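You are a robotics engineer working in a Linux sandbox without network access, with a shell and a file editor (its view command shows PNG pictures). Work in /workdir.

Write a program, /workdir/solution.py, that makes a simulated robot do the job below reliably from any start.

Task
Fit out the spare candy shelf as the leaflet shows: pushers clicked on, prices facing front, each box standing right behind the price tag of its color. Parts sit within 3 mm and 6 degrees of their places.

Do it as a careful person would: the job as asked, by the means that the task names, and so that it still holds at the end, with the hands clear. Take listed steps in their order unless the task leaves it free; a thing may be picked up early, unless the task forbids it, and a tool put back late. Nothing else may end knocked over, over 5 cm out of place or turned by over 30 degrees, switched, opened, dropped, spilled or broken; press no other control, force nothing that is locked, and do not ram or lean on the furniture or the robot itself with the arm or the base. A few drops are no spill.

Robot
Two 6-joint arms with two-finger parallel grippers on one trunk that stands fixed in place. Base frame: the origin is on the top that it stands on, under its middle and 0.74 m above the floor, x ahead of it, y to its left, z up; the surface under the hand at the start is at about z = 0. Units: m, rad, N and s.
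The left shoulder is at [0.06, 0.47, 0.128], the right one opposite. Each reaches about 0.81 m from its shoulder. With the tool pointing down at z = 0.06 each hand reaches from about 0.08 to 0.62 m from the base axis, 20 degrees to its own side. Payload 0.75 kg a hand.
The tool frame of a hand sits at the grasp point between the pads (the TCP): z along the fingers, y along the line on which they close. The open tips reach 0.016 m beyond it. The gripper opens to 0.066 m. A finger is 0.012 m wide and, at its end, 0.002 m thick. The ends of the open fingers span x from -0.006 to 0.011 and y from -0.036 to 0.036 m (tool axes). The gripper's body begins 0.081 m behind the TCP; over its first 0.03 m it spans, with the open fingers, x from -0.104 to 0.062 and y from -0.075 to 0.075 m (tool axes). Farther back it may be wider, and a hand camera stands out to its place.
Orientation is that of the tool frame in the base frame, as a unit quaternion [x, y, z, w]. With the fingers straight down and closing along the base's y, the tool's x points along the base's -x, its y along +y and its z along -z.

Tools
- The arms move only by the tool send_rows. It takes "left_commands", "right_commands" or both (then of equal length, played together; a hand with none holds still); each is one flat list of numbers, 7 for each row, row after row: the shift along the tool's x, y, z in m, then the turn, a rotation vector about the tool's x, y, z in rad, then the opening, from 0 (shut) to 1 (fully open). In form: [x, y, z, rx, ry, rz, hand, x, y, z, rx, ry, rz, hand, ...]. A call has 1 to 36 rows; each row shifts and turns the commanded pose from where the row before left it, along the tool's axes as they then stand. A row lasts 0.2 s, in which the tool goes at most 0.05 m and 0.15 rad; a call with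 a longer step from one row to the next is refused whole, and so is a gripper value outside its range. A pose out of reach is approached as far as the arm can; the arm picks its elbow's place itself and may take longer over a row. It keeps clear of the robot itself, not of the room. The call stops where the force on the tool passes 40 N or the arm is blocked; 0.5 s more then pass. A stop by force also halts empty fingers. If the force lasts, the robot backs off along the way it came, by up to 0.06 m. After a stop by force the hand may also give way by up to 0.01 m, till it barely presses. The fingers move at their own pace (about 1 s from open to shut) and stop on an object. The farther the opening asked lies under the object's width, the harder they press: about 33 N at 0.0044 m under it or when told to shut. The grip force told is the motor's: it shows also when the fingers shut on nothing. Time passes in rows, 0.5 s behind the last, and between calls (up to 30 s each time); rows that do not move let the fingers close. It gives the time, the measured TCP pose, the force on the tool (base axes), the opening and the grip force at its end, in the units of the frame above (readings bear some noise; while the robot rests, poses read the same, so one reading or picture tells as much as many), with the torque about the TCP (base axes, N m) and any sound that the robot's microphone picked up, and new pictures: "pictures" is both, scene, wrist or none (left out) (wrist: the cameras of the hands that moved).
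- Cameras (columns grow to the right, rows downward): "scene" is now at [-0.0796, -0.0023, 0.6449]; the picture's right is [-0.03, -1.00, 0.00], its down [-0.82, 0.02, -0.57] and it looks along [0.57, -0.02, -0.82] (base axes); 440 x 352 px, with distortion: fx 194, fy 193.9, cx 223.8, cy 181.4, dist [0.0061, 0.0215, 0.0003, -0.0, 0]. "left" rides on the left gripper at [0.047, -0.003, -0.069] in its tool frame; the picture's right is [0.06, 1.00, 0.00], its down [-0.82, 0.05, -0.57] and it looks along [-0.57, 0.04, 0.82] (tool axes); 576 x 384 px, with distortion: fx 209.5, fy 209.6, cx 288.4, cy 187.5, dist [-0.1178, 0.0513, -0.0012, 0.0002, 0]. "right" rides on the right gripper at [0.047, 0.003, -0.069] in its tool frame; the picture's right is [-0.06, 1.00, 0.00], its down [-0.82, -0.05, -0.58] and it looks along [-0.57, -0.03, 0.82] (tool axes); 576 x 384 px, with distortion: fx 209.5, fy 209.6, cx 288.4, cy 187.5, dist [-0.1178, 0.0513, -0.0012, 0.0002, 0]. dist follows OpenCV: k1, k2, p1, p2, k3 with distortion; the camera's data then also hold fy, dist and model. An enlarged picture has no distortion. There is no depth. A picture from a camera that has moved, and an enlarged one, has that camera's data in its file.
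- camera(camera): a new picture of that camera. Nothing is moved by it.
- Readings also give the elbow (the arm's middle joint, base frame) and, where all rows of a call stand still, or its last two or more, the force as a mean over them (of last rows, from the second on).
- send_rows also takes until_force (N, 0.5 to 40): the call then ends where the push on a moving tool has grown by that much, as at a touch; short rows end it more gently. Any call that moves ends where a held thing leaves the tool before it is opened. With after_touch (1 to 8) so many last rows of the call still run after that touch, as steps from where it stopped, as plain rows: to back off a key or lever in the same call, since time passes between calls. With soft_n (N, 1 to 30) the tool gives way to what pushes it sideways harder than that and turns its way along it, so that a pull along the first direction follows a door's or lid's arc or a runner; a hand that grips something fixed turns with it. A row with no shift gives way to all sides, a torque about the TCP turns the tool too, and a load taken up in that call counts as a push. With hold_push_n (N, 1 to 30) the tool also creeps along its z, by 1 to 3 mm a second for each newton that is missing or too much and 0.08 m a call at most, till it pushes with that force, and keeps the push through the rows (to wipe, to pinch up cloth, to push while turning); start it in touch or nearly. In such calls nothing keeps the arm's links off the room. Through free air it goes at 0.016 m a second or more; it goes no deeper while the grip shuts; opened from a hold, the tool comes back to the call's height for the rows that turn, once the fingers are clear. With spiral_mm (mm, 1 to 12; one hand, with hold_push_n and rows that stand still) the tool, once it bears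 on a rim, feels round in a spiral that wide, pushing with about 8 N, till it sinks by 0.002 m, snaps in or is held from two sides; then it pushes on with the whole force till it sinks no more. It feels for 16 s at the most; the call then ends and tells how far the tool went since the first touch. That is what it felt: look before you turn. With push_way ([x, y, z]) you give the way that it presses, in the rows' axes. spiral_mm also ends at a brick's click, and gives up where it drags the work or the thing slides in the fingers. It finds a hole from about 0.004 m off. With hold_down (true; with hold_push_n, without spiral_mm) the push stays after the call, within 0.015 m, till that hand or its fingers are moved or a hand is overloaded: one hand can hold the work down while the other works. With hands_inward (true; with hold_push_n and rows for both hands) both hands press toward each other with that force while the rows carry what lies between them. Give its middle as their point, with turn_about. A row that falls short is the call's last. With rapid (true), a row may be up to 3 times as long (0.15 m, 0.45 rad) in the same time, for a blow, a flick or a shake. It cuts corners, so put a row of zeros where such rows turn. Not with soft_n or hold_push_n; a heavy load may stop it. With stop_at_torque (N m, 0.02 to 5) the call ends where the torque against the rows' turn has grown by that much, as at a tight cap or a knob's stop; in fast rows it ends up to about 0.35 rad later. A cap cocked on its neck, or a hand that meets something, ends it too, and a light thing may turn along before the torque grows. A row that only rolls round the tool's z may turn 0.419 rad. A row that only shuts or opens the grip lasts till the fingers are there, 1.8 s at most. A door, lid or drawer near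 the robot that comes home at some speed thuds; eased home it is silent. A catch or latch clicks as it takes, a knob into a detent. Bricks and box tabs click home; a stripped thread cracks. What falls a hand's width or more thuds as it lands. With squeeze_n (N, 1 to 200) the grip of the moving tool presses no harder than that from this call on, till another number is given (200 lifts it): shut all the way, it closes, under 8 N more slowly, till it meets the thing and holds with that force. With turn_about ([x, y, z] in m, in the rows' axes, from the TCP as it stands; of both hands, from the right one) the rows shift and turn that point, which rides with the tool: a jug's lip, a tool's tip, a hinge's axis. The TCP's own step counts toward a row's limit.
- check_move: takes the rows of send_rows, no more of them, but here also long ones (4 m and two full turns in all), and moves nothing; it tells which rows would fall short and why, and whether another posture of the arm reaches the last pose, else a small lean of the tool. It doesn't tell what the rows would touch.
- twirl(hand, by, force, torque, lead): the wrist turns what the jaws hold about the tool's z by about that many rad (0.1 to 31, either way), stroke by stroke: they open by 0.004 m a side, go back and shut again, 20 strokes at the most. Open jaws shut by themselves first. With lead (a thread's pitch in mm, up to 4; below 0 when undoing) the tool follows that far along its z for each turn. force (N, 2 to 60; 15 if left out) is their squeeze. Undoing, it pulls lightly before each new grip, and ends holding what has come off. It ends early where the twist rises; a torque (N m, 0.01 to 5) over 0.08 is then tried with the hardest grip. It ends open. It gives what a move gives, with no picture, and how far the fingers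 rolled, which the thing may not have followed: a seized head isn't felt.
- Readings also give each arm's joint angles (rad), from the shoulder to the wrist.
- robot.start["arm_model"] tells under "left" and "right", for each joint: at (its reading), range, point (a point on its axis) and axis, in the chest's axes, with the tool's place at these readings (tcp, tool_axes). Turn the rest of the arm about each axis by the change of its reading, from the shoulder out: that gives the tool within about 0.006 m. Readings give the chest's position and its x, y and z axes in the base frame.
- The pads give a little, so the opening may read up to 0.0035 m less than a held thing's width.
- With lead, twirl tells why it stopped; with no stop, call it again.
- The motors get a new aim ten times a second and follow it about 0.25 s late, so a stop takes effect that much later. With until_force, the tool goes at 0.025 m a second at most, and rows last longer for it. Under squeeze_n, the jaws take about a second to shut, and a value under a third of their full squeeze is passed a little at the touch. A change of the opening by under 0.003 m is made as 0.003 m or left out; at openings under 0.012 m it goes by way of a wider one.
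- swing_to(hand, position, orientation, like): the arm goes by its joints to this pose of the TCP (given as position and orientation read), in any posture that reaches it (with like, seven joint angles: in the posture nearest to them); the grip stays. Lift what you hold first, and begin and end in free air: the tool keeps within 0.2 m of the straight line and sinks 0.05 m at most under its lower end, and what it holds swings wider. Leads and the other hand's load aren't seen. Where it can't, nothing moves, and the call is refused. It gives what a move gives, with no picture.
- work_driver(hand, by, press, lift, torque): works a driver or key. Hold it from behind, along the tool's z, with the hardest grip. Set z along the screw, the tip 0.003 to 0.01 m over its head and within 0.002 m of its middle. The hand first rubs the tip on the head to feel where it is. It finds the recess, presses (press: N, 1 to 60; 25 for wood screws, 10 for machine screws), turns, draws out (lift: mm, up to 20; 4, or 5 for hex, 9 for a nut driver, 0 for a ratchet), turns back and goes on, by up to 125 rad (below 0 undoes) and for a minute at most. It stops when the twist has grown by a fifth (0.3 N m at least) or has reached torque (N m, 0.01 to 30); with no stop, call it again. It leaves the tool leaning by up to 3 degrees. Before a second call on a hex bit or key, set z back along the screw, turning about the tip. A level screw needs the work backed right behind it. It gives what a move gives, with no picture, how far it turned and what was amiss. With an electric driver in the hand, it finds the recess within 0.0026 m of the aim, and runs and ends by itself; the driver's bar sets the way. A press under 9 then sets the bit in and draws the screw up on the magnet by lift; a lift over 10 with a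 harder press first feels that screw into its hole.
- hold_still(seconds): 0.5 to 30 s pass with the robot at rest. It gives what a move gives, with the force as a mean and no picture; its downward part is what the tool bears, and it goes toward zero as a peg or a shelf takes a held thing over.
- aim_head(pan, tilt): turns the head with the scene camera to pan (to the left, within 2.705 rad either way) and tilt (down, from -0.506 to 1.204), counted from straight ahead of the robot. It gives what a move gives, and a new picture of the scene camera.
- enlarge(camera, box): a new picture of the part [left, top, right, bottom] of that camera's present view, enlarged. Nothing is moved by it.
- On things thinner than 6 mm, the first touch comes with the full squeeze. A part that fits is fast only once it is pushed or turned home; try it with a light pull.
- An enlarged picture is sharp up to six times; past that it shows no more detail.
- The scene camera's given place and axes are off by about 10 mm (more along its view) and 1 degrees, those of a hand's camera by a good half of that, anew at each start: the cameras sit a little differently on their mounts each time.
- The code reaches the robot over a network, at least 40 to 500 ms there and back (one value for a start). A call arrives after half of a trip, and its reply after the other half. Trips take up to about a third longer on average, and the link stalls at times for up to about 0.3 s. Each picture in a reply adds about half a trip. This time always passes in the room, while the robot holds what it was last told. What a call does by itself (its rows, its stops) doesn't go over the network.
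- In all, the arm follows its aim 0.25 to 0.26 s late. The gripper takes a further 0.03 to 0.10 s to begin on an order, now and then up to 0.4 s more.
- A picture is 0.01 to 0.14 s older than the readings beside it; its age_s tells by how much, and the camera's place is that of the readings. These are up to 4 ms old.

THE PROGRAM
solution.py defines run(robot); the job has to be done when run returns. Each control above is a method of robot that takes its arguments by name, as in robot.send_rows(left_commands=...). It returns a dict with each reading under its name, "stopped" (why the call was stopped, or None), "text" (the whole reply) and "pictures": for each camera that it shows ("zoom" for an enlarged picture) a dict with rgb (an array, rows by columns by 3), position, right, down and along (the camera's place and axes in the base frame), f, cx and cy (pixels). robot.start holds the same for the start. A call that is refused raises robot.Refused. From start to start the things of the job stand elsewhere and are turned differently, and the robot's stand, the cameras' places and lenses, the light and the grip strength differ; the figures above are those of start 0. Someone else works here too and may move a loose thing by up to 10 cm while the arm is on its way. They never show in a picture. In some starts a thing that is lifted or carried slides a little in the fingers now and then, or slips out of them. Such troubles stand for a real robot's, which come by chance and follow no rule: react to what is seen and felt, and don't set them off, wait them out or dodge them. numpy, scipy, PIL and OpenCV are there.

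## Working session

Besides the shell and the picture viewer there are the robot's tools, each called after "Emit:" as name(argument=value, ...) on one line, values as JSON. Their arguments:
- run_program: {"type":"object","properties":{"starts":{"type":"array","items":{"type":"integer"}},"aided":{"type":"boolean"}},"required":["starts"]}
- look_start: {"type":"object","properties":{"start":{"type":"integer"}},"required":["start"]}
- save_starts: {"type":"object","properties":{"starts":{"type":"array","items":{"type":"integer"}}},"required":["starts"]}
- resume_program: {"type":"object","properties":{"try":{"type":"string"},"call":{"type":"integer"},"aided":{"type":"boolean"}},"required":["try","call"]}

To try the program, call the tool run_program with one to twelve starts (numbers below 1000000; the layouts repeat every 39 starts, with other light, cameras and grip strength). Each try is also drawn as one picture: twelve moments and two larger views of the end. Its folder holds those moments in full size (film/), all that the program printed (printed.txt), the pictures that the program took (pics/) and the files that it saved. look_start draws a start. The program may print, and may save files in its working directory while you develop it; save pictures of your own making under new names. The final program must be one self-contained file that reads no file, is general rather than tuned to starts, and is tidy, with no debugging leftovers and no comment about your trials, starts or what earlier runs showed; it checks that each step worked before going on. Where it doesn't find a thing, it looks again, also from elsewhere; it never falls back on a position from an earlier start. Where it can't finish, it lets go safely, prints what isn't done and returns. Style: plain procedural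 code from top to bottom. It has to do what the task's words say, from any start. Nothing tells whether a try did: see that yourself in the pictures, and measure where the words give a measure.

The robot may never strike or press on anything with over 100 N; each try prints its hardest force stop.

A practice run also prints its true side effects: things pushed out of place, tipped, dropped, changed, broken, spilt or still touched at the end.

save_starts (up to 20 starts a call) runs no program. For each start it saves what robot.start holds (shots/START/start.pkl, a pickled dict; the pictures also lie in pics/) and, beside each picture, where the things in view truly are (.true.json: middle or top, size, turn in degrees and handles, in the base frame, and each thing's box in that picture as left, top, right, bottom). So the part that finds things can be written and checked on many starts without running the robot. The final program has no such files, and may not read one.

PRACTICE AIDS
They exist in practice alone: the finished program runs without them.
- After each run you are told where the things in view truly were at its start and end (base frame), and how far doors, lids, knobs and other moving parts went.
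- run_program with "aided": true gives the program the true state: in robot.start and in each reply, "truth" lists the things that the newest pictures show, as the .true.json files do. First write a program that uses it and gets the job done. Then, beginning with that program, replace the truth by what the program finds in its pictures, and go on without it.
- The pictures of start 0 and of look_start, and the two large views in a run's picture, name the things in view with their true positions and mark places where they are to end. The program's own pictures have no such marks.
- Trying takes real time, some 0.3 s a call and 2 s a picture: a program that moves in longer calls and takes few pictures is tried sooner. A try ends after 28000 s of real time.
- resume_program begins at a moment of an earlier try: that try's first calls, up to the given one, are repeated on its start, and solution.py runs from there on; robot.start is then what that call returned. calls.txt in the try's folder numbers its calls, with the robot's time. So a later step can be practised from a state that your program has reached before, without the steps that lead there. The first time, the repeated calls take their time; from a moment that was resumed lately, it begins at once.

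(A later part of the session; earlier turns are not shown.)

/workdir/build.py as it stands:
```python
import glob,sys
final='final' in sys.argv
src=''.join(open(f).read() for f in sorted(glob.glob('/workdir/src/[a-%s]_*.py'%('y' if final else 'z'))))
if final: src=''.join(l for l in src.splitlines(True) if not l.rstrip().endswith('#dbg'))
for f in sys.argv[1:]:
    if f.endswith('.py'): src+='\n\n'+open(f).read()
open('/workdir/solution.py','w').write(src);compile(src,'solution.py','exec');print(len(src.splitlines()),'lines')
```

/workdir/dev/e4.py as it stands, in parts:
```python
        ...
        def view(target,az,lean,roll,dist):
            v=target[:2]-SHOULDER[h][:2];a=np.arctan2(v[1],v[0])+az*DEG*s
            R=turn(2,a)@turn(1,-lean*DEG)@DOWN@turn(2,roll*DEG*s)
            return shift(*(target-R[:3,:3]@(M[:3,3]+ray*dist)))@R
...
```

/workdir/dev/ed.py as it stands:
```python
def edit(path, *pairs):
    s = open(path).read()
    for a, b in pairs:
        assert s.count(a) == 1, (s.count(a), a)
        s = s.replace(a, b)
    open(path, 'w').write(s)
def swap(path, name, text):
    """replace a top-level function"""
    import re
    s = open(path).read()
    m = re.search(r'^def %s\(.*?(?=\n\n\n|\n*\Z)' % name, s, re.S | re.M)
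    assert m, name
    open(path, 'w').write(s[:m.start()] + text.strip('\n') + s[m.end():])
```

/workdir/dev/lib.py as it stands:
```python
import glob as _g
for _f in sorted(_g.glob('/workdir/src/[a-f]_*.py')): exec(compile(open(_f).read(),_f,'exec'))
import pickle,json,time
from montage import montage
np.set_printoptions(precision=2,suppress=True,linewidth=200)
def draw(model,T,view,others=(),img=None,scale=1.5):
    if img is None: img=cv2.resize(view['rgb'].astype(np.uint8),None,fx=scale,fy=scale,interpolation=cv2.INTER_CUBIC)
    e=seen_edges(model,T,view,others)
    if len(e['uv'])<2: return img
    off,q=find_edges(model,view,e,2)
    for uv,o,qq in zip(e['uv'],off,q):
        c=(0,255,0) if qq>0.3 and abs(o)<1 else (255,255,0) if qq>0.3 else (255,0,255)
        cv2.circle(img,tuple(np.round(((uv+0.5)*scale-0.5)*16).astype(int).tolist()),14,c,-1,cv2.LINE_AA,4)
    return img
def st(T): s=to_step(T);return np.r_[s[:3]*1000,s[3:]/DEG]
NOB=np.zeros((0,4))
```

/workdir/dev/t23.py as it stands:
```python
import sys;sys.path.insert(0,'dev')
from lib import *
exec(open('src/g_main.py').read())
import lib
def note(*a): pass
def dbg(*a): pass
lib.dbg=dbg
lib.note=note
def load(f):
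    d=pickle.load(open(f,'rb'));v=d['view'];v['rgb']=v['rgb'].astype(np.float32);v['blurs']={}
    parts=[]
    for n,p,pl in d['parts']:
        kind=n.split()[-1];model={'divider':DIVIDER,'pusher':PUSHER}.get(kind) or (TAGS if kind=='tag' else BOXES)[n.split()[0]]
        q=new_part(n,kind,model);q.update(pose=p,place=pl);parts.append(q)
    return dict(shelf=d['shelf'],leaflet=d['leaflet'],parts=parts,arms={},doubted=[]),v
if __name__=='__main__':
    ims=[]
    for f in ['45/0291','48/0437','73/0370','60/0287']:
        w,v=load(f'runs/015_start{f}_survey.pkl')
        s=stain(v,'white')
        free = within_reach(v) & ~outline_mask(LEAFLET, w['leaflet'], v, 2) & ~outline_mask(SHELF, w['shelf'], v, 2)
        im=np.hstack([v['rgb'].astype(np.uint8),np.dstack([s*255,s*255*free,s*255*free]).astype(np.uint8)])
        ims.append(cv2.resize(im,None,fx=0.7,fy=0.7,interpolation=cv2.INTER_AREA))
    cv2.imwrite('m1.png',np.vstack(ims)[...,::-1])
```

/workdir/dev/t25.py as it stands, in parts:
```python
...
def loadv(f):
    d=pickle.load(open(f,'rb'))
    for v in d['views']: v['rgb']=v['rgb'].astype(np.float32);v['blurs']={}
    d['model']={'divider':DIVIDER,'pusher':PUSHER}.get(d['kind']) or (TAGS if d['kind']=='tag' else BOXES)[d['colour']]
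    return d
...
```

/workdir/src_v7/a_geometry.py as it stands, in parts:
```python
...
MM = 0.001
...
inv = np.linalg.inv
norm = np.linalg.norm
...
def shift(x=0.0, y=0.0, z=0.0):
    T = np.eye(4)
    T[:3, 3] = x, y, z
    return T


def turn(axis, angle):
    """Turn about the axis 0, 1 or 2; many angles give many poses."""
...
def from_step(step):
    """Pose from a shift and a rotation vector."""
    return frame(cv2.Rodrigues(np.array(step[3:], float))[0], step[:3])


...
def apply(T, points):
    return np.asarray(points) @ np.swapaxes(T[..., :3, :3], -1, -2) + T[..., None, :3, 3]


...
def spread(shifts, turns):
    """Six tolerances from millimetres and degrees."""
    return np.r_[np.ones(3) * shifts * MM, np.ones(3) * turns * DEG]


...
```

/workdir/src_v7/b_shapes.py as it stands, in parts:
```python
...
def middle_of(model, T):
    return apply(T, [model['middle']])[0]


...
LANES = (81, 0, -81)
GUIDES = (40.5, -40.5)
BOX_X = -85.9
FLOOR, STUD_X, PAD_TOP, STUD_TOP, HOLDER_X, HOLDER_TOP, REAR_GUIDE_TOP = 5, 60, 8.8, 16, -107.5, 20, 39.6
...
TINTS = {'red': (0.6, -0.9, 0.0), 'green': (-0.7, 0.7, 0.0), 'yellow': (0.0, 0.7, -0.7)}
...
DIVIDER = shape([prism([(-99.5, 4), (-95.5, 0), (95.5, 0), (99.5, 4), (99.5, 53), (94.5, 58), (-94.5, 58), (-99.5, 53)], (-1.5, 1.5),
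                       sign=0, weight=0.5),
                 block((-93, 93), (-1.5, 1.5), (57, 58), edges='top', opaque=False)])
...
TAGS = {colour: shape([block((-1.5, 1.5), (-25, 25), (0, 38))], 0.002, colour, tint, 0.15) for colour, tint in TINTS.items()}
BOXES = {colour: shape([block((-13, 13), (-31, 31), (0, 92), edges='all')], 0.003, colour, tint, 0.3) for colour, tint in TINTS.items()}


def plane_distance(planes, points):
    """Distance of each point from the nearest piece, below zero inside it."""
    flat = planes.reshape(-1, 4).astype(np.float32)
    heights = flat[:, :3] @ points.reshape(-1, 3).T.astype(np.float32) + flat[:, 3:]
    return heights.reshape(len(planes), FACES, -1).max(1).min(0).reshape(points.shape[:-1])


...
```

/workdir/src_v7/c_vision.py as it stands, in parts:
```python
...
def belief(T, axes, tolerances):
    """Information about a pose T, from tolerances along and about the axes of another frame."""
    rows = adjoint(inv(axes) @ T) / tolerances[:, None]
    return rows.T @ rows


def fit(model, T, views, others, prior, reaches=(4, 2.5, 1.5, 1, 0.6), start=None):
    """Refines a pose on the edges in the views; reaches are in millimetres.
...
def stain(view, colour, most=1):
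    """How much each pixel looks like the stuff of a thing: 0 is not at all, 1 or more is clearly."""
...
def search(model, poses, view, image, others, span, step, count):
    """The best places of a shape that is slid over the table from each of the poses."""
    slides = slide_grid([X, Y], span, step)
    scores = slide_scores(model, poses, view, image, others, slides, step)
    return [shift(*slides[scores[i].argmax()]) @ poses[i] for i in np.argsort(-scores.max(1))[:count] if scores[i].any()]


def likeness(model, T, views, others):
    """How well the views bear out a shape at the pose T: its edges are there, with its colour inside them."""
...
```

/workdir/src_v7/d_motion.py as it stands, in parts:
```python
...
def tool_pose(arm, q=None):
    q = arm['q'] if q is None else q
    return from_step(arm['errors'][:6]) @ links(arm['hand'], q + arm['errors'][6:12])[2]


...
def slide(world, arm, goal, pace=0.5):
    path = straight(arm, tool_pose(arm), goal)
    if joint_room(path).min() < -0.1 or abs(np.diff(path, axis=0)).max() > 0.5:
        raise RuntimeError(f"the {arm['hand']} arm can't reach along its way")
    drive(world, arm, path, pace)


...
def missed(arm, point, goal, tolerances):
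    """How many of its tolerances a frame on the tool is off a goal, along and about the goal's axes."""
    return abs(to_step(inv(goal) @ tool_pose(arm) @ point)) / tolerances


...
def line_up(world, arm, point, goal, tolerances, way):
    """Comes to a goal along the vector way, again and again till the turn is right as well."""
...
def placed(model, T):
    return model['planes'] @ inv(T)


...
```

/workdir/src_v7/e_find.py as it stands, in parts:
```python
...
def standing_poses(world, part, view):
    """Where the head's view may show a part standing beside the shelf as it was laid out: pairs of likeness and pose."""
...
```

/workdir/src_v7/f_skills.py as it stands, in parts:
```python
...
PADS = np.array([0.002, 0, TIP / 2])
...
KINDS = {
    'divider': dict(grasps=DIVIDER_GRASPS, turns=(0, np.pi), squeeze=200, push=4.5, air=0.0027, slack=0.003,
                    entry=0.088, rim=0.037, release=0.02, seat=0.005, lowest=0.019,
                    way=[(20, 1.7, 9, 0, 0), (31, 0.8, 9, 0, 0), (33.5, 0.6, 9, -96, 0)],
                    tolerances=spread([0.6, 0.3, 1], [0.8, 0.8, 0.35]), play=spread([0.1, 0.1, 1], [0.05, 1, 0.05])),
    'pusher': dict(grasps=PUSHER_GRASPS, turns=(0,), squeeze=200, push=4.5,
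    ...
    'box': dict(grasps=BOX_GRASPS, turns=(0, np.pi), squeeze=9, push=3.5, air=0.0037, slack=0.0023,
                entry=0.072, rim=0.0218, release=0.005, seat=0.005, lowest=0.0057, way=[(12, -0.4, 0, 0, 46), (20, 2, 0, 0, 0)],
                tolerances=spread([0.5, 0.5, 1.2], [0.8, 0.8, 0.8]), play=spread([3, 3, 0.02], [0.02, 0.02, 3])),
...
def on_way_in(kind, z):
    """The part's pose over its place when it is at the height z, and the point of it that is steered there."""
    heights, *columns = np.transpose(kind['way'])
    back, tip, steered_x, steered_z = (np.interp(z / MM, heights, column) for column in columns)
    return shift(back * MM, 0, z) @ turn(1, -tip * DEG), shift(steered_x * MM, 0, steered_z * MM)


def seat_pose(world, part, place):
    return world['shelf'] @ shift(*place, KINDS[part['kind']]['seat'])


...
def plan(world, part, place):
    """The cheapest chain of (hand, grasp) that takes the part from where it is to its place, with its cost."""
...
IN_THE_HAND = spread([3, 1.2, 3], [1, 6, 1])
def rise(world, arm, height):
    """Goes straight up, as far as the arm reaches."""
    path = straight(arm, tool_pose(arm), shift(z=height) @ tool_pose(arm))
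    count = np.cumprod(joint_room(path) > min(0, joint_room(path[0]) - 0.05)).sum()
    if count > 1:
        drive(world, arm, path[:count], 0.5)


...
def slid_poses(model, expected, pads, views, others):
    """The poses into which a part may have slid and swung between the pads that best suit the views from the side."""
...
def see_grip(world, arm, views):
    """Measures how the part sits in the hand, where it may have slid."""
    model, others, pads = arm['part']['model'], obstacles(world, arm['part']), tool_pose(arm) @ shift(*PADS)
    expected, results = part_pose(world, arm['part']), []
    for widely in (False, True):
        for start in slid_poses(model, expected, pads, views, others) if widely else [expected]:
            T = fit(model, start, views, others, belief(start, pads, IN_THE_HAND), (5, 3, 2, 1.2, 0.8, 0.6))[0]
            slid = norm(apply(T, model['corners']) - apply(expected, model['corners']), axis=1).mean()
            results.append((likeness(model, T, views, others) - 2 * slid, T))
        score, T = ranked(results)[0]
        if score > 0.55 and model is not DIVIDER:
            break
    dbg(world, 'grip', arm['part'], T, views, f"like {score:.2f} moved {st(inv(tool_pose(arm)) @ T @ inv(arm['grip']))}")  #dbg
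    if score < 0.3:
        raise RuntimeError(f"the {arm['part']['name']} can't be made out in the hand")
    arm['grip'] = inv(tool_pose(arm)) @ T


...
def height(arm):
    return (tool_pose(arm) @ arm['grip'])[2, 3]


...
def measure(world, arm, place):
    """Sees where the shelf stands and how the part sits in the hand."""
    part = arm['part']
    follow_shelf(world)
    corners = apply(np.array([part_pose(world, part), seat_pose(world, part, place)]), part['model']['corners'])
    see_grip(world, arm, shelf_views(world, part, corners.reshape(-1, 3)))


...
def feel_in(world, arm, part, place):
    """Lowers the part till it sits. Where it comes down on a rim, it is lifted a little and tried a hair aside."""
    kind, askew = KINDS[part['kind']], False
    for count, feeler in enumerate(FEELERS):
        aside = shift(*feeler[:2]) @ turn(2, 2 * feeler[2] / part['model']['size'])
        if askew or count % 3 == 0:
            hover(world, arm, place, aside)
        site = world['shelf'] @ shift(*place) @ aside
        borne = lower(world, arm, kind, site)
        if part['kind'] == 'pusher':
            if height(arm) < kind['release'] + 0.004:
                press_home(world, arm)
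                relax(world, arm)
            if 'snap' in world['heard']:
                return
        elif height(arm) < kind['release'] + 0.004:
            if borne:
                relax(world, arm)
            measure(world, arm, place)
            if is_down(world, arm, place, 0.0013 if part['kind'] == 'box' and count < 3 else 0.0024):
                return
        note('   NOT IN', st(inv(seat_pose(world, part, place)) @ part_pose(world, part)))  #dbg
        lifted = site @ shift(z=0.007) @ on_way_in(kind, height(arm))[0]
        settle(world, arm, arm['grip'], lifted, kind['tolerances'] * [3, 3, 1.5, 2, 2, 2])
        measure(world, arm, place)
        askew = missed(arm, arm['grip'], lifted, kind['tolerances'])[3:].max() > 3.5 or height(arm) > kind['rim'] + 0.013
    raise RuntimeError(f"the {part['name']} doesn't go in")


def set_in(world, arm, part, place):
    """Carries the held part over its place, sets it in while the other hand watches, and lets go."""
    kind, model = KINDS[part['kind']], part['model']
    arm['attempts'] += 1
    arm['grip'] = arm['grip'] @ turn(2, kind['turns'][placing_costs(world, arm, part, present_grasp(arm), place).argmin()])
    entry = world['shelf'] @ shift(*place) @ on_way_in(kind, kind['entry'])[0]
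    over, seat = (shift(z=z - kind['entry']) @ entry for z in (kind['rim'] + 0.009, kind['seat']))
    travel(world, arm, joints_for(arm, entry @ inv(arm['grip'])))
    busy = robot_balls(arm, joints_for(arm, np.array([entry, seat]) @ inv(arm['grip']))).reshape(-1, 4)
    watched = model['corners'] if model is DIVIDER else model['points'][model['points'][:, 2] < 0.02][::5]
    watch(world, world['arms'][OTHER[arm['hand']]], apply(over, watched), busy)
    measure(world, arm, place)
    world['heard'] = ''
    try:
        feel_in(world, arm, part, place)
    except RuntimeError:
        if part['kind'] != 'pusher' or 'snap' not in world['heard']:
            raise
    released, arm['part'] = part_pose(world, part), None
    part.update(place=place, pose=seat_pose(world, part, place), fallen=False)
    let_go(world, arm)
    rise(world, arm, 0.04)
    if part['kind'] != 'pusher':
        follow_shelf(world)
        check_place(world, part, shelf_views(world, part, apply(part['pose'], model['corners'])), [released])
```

View /workdir/m1.png

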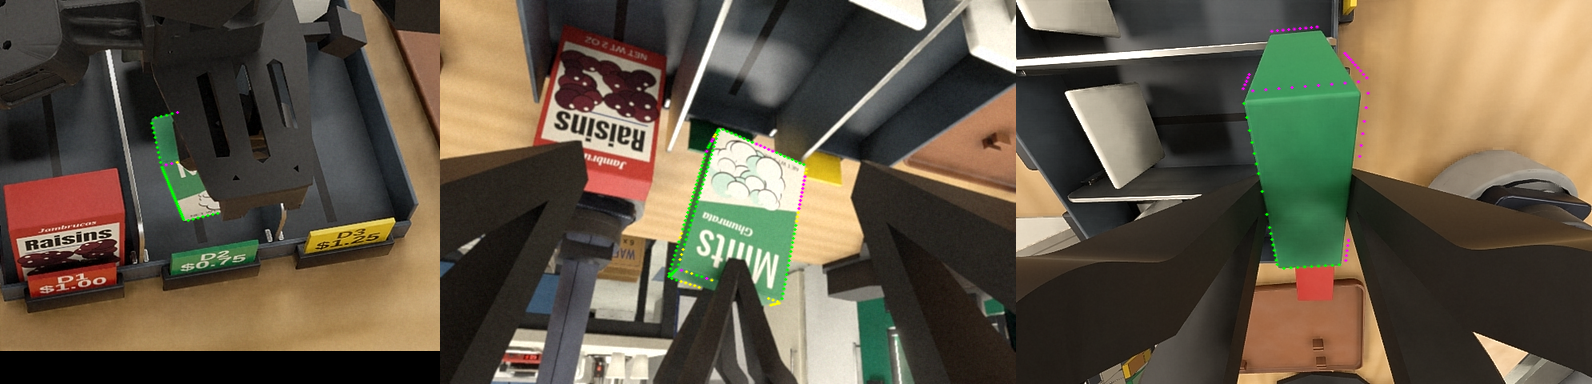

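```bash
cd /workdir && cat > dev/t73.py <<'E'
from t25 import *
from multiprocessing import Pool
def eased(model,T,view,others):
    seen = fit(model, T, [view], others, belief(T, shift(*middle_of(model, T)), spread(0.5, 0.2)), (2.5, 1.5, 1))[0]
    return dict(view, T=T @ inv(seen) @ view['T'])
def cands(job):
    f,seed=job
    d=loadv(f);rng=np.random.default_rng(seed)
    a=[a for a in d['arms'].values() if a['holds']][0];model,views,others=d['model'],d['views'],d['others'];pads=tool_pose(a)@shift(*PADS)
    for v in views: stain(v,model['colour'])
    if seed:
        expected=pads@shift(*rng.uniform(-1,1,3)*[0.014,0.001,0.014])@turn(1,rng.uniform(-.4,.4))@inv(pads)@d['T']
        c=shift(*middle_of(model,d['T']))
        for v in views: v['T']=c@from_step(rng.normal(0,1,6)*spread(0.4,0.2))@inv(c)@v['T']
    else: expected=tool_pose(a)@a['grip']
    R=[]
    for k,start in enumerate([expected]+slid_poses(model, expected, pads, views, others)):
        T = fit(model, start, views, others, belief(start, pads, IN_THE_HAND), (5,3,2,1.2,0.8,0.6))[0]
        slid = norm(apply(T, model['corners']) - apply(expected, model['corners']), axis=1).mean()
        err=norm(apply(T, model['corners']) - apply(d['T'], model['corners']), axis=1).max()
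        R.append((likeness(model,T,views,others),likeness(model,T,[eased(model,T,v,others) for v in views],others),slid,err*1000))
    return f,seed,d['kind'],np.array(R)
if __name__=='__main__':
    print(cands(('runs/026_start168/0725_grip.pkl',0))[3]*[1,1,1000,1])
    fs=sorted(glob.glob('runs/026*/*_grip.pkl'))+sorted(glob.glob('runs/025*/*_grip.pkl'))
    by={}
    for f in fs: by.setdefault(pickle.load(open(f,'rb'))['kind'],[]).append(f)
    jobs=[(f,i+1) for k in by for i,f in enumerate(by[k][:50])]
    with Pool(2) as p: out=p.map(cands,jobs)
    pickle.dump(out,open('/tmp/t73.pkl','wb'))
    for k in by:
        for w,pen in ((0,2),(0.5,2),(1,2),(0,1),(0.5,1),(0.7,1)):
            e=np.array([R[((1-w)*R[:,0]+w*R[:,1]-pen*R[:,2]).argmax(),3] for f,s,kk,R in out if kk==k])
            print(k,len(e),w,pen,'>2: %d >3: %d >5: %d median %.2f'%((e>2).sum(),(e>3).sum(),(e>5).sum(),np.median(e)))
E
time OMP_NUM_THREADS=1 OPENBLAS_NUM_THREADS=1 PYTHONPATH=$PYTHONPATH:dev python3 dev/t73.py
```

```text
[[ 0.09  0.09  5.58  9.99]
 [ 0.47  0.49 16.92  9.55]
 [ 0.46  0.48 11.3   0.  ]
 [ 0.28  0.3  16.1  18.52]
 [ 0.3   0.32 13.21 14.3 ]
 [ 0.26  0.27 24.92 29.31]
 [ 0.44  0.48 13.38  4.83]
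 [ 0.43  0.46 19.08 12.43]
 [ 0.27  0.27 24.42 28.41]
 [ 0.46  0.46 16.97  9.91]
 [ 0.27  0.28 17.45 20.2 ]
 [ 0.17  0.17 29.11 40.88]
 [ 0.47  0.49 16.87  9.48]
 [ 0.43  0.46 19.08 12.44]
 [ 0.42  0.46 19.06 12.4 ]]
divider 50 0 2 >2: 8 >3: 4 >5: 1 median 1.13
divider 50 0.5 2 >2: 9 >3: 4 >5: 1 median 1.16
divider 50 1 2 >2: 8 >3: 4 >5: 1 median 1.19
divider 50 0 1 >2: 8 >3: 4 >5: 1 median 1.13
divider 50 0.5 1 >2: 9 >3: 4 >5: 1 median 1.16
divider 50 0.7 1 >2: 7 >3: 4 >5: 1 median 1.16
pusher 45 0 2 >2: 0 >3: 0 >5: 0 median 0.81
pusher 45 0.5 2 >2: 0 >3: 0 >5: 0 median 0.76
pusher 45 1 2 >2: 0 >3: 0 >5: 0 median 0.79
pusher 45 0 1 >2: 0 >3: 0 >5: 0 median 0.81
pusher 45 0.5 1 >2: 0 >3: 0 >5: 0 median 0.76
pusher 45 0.7 1 >2: 0 >3: 0 >5: 0 median 0.79
tag 50 0 2 >2: 5 >3: 3 >5: 2 median 0.99
tag 50 0.5 2 >2: 5 >3: 3 >5: 2 median 0.97
tag 50 1 2 >2: 6 >3: 3 >5: 2 median 1.00
tag 50 0 1 >2: 5 >3: 3 >5: 2 median 0.99
tag 50 0.5 1 >2: 5 >3: 3 >5: 2 median 0.97
tag 50 0.7 1 >2: 5 >3: 3 >5: 2 median 0.95
box 50 0 2 >2: 5 >3: 3 >5: 1 median 1.15
box 50 0.5 2 >2: 5 >3: 3 >5: 1 median 1.06
box 50 1 2 >2: 4 >3: 2 >5: 1 median 1.00
box 50 0 1 >2: 5 >3: 3 >5: 1 median 1.15
box 50 0.5 1 >2: 5 >3: 3 >5: 1 median 1.06
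box 50 0.7 1 >2: 4 >3: 2 >5: 1 median 1.00
real	1m41.468s
user	3m8.087s
sys	0m1.732s
```

```bash
cd /workdir && cat > dev/t74.py <<'E'
from t73 import *
import t73
t73.eased=lambda m,T,v,o:v
fs=sorted(glob.glob('runs/02[1356]*/*_grip.pkl'))
g=[f for f in fs if (lambda d:d['kind']=='box' and d['colour']=='green')(pickle.load(open(f,'rb')))]
print(len(g))
for mode in (0,1):
    if mode: BOXES['green']['sign'] = BOXES['green']['sign'] * (BOXES['green']['points'][:, 2] > 0.035)
    print(cands(('runs/026_start168/0725_grip.pkl',0))[3][[1,2,6,7]]*[1,1,1000,1])
    with Pool(2) as p: out=p.map(cands,[(f,i+1+100*k) for i,f in enumerate(g) for k in range(3)])
    e=np.array([R[(R[:,0]-2*R[:,2]).argmax(),3] for f,s,kk,R in out])
    m=np.array([(R[R[:,3]<3,0].max() if (R[:,3]<3).any() else 0)-R[R[:,3]>5,0].max() for f,s,kk,R in out])
    print(mode,len(e),'>2: %d >3: %d >5: %d median %.2f'%((e>2).sum(),(e>3).sum(),(e>5).sum(),np.median(e)),np.percentile(m,[5,25,50]))
    print([(o[0][5:-9],round(x,1)) for o,x in zip(out,e) if x>3])
E
time OMP_NUM_THREADS=1 OPENBLAS_NUM_THREADS=1 PYTHONPATH=$PYTHONPATH:dev python3 dev/t74.py
```

```text
28
[[ 0.47  0.47 16.92  9.55]
 [ 0.46  0.46 11.3   0.  ]
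 [ 0.44  0.44 13.38  4.83]
 [ 0.43  0.43 19.08 12.43]]
0 84 >2: 24 >3: 13 >5: 5 median 1.41 [-0.01  0.07  0.13]
[('021_start125/0690', np.float64(3.6)), ('021_start126/0810', np.float64(3.3)), ('021_start130/0675', np.float64(4.0)), ('025_start152/0775', np.float64(8.1)), ('025_start161/0740', np.float64(3.2)), ('026_start166/0735', np.float64(5.4)), ('026_start167/0705', np.float64(4.9)), ('026_start167/0705', np.float64(4.7)), ('026_start168/0725', np.float64(9.2)), ('026_start168/0725', np.float64(8.8)), ('026_start168/0725', np.float64(8.5)), ('026_start169/0725', np.float64(4.7)), ('026_start175/0675', np.float64(3.0))]
[[ 0.62  0.62 16.96  9.63]
 [ 0.56  0.56 11.15  0.46]
 [ 0.31  0.31 19.27 22.32]
 [ 0.26  0.26 24.78 29.15]]
1 84 >2: 26 >3: 9 >5: 4 median 1.36 [-0.02  0.09  0.14]
[('021_start122/0690', np.float64(3.1)), ('021_start122/0690', np.float64(3.1)), ('023_start142/0685', np.float64(4.6)), ('025_start161/0740', np.float64(3.4)), ('026_start167/0705', np.float64(5.4)), ('026_start168/0725', np.float64(9.2)), ('026_start168/0725', np.float64(8.7)), ('026_start168/0725', np.float64(8.5)), ('026_start169/0725', np.float64(4.7))]
real	1m9.319s
user	2m1.067s
sys	0m2.031s
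```

```bash
cd /workdir && cat > dev/t75.py <<'E'
from t73 import *
import t73
t73.eased=lambda m,T,v,o:v
BOXES['green']['sign'] = BOXES['green']['sign'] * (BOXES['green']['points'][:, 2] > 0.035)
fs=sorted(glob.glob('runs/02[56]*/*_grip.pkl'))
g=[f for f in fs if pickle.load(open(f,'rb'))['kind']!='divider']
with Pool(2) as p: out=p.map(cands,[(f,0) for f in g])
print(len(out))
for f,s,k,R in out:
    i=(R[:,0]-2*R[:,2]).argmax()
    if R[i,3]>1.0 or R[0,3]>1: print(f[5:-9],k,'first',R[0,[0,2,3]]*[1,1000,1],'wide',R[i,[0,2,3]]*[1,1000,1])
with Pool(2) as p: out=p.map(cands,[(f,i+1) for i,f in enumerate(g)])
print('early exits that were wrong')
for f,s,k,R in out:
    i=(R[:,0]-2*R[:,2]).argmax()
    if R[0,0]-2*R[0,2]>0.55 and R[0,3]>2: print(f[5:-9],k,'first',R[0,[0,2,3]]*[1,1000,1],'wide',R[i,[0,2,3]]*[1,1000,1])
E
time OMP_NUM_THREADS=1 OPENBLAS_NUM_THREADS=1 PYTHONPATH=$PYTHONPATH:dev python3 dev/t75.py
```

```text
157
025_start136/0425 pusher first [0.48 2.24 4.09] wide [0.57 4.35 0.  ]
025_start141/0755 box first [0.6  0.77 0.  ] wide [0.62 1.65 2.26]
025_start151/0430 tag first [0.8  0.46 0.  ] wide [0.84 5.58 7.55]
025_start151/0660 box first [0.57 0.91 0.  ] wide [0.66 1.49 2.84]
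025_start158/0545 tag first [0.54 1.22 5.34] wide [0.91 5.29 0.  ]
025_start158/0720 box first [0.63 0.92 2.03] wide [0.67 1.45 0.35]
025_start159/0675 box first [0.65 1.84 1.86] wide [0.72 1.9  0.04]
025_start161/0740 box first [0.49 2.24 2.76] wide [0.61 2.69 1.8 ]
026_start165/0430 tag first [0.77 2.24 0.  ] wide [0.85 6.   7.85]
026_start165/0790 box first [0.58 1.58 0.  ] wide [0.64 2.39 2.11]
026_start166/0735 box first [0.6  0.47 1.85] wide [0.63 1.1  0.27]
026_start167/0705 box first [0.69 2.22 1.96] wide [0.69 2.22 1.96]
026_start167/0794 box first [0.58 1.41 0.  ] wide [0.6  1.8  3.15]
026_start168/0725 box first [ 0.1   1.58 15.83] wide [ 0.62 16.94  9.6 ]
026_start168/0740 box first [ 0.11  1.14 42.  ] wide [ 0.65 32.87  0.09]
026_start168/0780 box first [0.54 0.95 2.14] wide [0.6  1.59 0.63]
026_start168/0905 box first [0.47 2.14 3.84] wide [0.48 4.23 0.  ]
026_start169/0700 box first [0.6  1.23 0.32] wide [0.63 1.19 2.2 ]
026_start175/0675 box first [0.6  1.24 2.36] wide [0.6  1.37 2.48]
026_start175/0725 box first [0.55 1.33 1.94] wide [0.55 1.11 0.  ]
early exits that were wrong
025_start158/0580 tag first [0.56 3.92 9.76] wide [0.87 9.95 1.08]
026_start162/0470 tag first [0.61 7.42 3.6 ] wide [0.86 9.93 0.63]
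026_start163/0465 tag first [0.78 5.06 2.05] wide [0.79 5.17 2.  ]
026_start165/0430 tag first [0.77 4.56 4.6 ] wide [0.85 7.55 8.71]
real	1m49.191s
user	3m19.634s
sys	0m3.488s
```

```bash
cd /workdir && cat > dev/t76.py <<'E'
from t23 import *
import glob
from multiprocessing import Pool
def one(f):
    w,v=load(f);p=[p for p in w['parts'] if p['name']=='green box'][0]
    if p['place']: return None
    T0=p['pose'];p['pose']=None
    R=standing_poses(w,p,v)
    if not R: return f,0,0,0
    T=R[0][1];d=lambda A,B:plane_distance(placed(p['model'],A),apply(B,p['model']['corners'])).max()*1000
    return f,R[0][0],max([s for s,U in R if d(T,U)>4]+[0]),d(T,T0) if T0 is not None else -1
fs=sorted(glob.glob('runs/02[1356]*/*_survey.pkl'))
fs=list({f.split('/')[1]:f for f in fs[::-1]}.values());print(len(fs))
res=[]
for mode in (0,1):
    if mode: BOXES['green']['sign'] = BOXES['green']['sign'] * (BOXES['green']['points'][:, 2] > 0.035)
    with Pool(2) as p: res.append([o for o in p.map(one,fs) if o])
for a,b in zip(*res): print(a[0][5:-11],'%.2f %.2f %.1f'%a[1:],'| %.2f %.2f %.1f'%b[1:])
E
time OMP_NUM_THREADS=1 OPENBLAS_NUM_THREADS=1 PYTHONPATH=$PYTHONPATH:dev python3 dev/t76.py
```

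```text
36
026_start175/0077 0.59 0.35 0.1 | 0.78 0.44 0.3
026_start170/0076 0.62 0.45 0.0 | 0.77 0.55 0.5
026_start168/0077 0.63 0.38 0.1 | 0.79 0.48 0.2
026_start165/0081 0.70 0.54 0.1 | 0.77 0.61 0.6
026_start164/0099 0.71 0.40 0.1 | 0.84 0.51 0.2
026_start163/0076 0.50 0.28 -1.0 | 0.75 0.39 -1.0
025_start158/0083 0.72 0.50 0.1 | 0.79 0.56 0.4
025_start156/0076 0.69 0.43 0.0 | 0.78 0.47 0.4
025_start152/0079 0.52 0.36 -1.0 | 0.68 0.48 -1.0
025_start149/0076 0.53 0.34 0.0 | 0.72 0.44 0.4
025_start136/0077 0.57 0.35 0.1 | 0.75 0.51 0.4
023_start148/0065 0.54 0.32 0.0 | 0.75 0.41 0.5
023_start145/0061 0.66 0.41 0.0 | 0.80 0.46 0.2
023_start144/0065 0.59 0.39 0.0 | 0.70 0.48 1.0
023_start143/0061 0.59 0.44 0.0 | 0.70 0.51 0.3
023_start142/0065 0.62 0.47 0.1 | 0.79 0.58 0.2
023_start141/0065 0.39 0.36 -1.0 | 0.55 0.50 -1.0
023_start140/0065 0.67 0.38 0.0 | 0.80 0.56 0.7
023_start136/0059 0.57 0.35 0.1 | 0.74 0.40 0.4
023_start134/0059 0.62 0.39 0.0 | 0.80 0.47 0.4
023_start133/0065 0.67 0.31 0.2 | 0.75 0.31 0.2
023_start132/0065 0.64 0.46 0.1 | 0.82 0.52 0.4
023_start131/0061 0.61 0.42 0.1 | 0.76 0.44 0.8
021_start130/0065 0.66 0.36 0.1 | 0.82 0.47 0.5
021_start129/0065 0.65 0.38 0.0 | 0.83 0.50 0.3
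021_start128/0065 0.56 0.29 0.0 | 0.79 0.47 0.4
021_start127/0065 0.67 0.44 0.1 | 0.81 0.48 0.3
021_start126/0061 0.60 0.35 0.1 | 0.70 0.41 0.4
021_start125/0063 0.64 0.39 0.1 | 0.78 0.48 0.2
021_start124/0061 0.41 0.24 -1.0 | 0.68 0.43 -1.0
021_start123/0063 0.63 0.44 0.0 | 0.78 0.50 0.2
021_start122/0063 0.47 0.35 -1.0 | 0.63 0.43 -1.0
021_start121/0061 0.71 0.42 0.1 | 0.78 0.48 0.3
021_start118/0065 0.67 0.42 0.0 | 0.78 0.46 0.4
021_start117/0061 0.68 0.43 0.0 | 0.78 0.47 0.4
real	0m36.274s
user	1m1.658s
sys	0m1.865s
```

```bash
cd /workdir && cat > /tmp/e.py <<'E'
exec(open('dev/ed.py').read())
edit('src/b_shapes.py',("""0.003, colour, tint, 0.3) for colour, tint in TINTS.items()}
""","""0.003, colour, tint, 0.3) for colour, tint in TINTS.items()}
# The green box is white at its foot.
BOXES['green']['sign'] = BOXES['green']['sign'] * (BOXES['green']['points'][:, 2] > 0.035)
"""))
edit('src/f_skills.py',("if score > 0.55 and model is not DIVIDER:","if score > 0.55 and model['size'] < 0.1:"))
swap('src/f_skills.py','hover','''def is_askew(arm, goal):
    return missed(arm, arm['grip'], goal, KINDS[arm['part']['kind']]['tolerances'])[3:].max() > 3.5


def hover(world, arm, place, aside):
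    """Takes the held part up to where it is carried in, sets it straight there, and lines it up just over its rim."""
    kind = KINDS[arm['part']['kind']]
    for _ in range(4):
        site = world['shelf'] @ shift(*place) @ aside
        if height(arm) < kind['entry'] - 0.01:
            rise(world, arm, kind['entry'] - height(arm))
        entry = site @ on_way_in(kind, kind['entry'] - 0.004)[0]
        swung = is_askew(arm, entry)
        slide(world, arm, entry @ inv(arm['grip']), 0.3)
        if swung:
            measure(world, arm, place)
        pose, steered = on_way_in(kind, kind['rim'] + 0.009)
        line_up(world, arm, arm['grip'] @ steered, site @ pose @ steered, kind['tolerances'] * [3, 3, 2, 1, 1, 1], -0.012 * Z)
        measure(world, arm, place)
        if not is_askew(arm, site @ pose):
            return
    raise RuntimeError(f"the {arm['part']['name']} can't be lined up")
''')
edit('src/f_skills.py',("askew = missed(arm, arm['grip'], lifted, kind['tolerances'])[3:].max() > 3.5 or height","askew = is_askew(arm, lifted) or height"))
E
python3 /tmp/e.py && cat > dev/t77.py <<'E'
from t23 import *
import glob,re
fs=sorted(glob.glob('runs/02[1356]*/*_survey.pkl'))
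fs=list({f.split('/')[1]:f for f in fs[::-1]}.values())
R={}
for f in fs:
    w,v=load(f);d=pickle.load(open(f,'rb'));w['arms']={h:dict(a,part=None) for h,a in d['arms'].items()}
    if any(p['pose'] is None for p in w['parts']): continue
    places=[(0, y * MM) for y in GUIDES]+[(STUD_X * MM, y * MM) for y in LANES]+[(HOLDER_X * MM, y * MM) for y in LANES]+[(BOX_X * MM, y * MM) for y in LANES]
    for p,pl in zip(w['parts'],places):
        k=KINDS[p['kind']];e=k['entry'];row=[]
        for de in (0,0.02,0.03):
            k['entry']=e+de;row.append(plan(w,p,pl)[0])
        k['entry']=e;R.setdefault(p['kind'],[]).append(row)
        p.update(place=pl,pose=seat_pose(w,p,pl))
for k,r in R.items():
    r=np.array(r);print(k,len(r),np.percentile(r[:,1:]-r[:,:1],[50,90,100],axis=0).T)
E
time PYTHONPATH=$PYTHONPATH:dev python3 dev/t77.py; python3 - <<'E'
import glob,re,numpy as np,collections
# tilt at the first lowering step after a hover
R=collections.defaultdict(list)
for f in glob.glob('/workdir/runs/02[56]*/log.txt'):
    prev=''
    for l in open(f):
        if 'lower [' in l and '_grip' in prev:
            k=[w for w in('divider','pusher','tag','box') if w in prev][0]
            R[k].append([float(x) for x in re.search(r'lower \[(.*?)\]',l).group(1).split()][2:])
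        if '!!' not in l: prev=l
for k,r in R.items(): print(k,len(r),np.percentile(np.abs(r),[50,90,97,100],axis=0).T.round(1).tolist())
E
```

```text
divider 54 [[0.05 0.23 2.62]
 [0.09 0.47 3.13]]
pusher 81 [[nan nan nan]
 [nan nan nan]]
tag 81 [[0.   0.04 8.56]
 [0.01 0.1  8.59]]
box 81 [[0.03 0.05 0.11]
 [0.05 0.1  0.17]]
divider 58 [[0.3, 0.8, 1.1, 1.8], [0.2, 1.2, 1.9, 1.9], [0.2, 0.6, 1.0, 1.2]]
pusher 72 [[0.3, 0.7, 0.9, 1.1], [0.3, 0.6, 0.8, 1.3], [0.2, 0.7, 0.9, 1.1]]
tag 94 [[0.3, 0.8, 1.2, 1.7], [0.2, 0.7, 1.2, 1.5], [0.3, 0.8, 1.0, 1.7]]
box 80 [[0.3, 1.0, 1.6, 33.9], [0.7, 1.6, 2.3, 2.6], [0.3, 0.9, 1.2, 1.5]]/workdir/dev/t77.py:17: RuntimeWarning: invalid value encountered in subtract
  r=np.array(r);print(k,len(r),np.percentile(r[:,1:]-r[:,:1],[50,90,100],axis=0).T)

real	6m55.793s
user	6m37.420s
sys	0m1.667s
```

```bash
cd /workdir && cat > /tmp/e.py <<'E'
exec(open('dev/ed.py').read())
edit('src/f_skills.py',("entry=0.072, rim=0.0218","entry=0.092, rim=0.0218"),("watched = model['corners'] if model is DIVIDER else","watched = model['corners'] if model['size'] > 0.1 else"))
E
python3 /tmp/e.py && python3 build.py
```

```text
1969 lines
```

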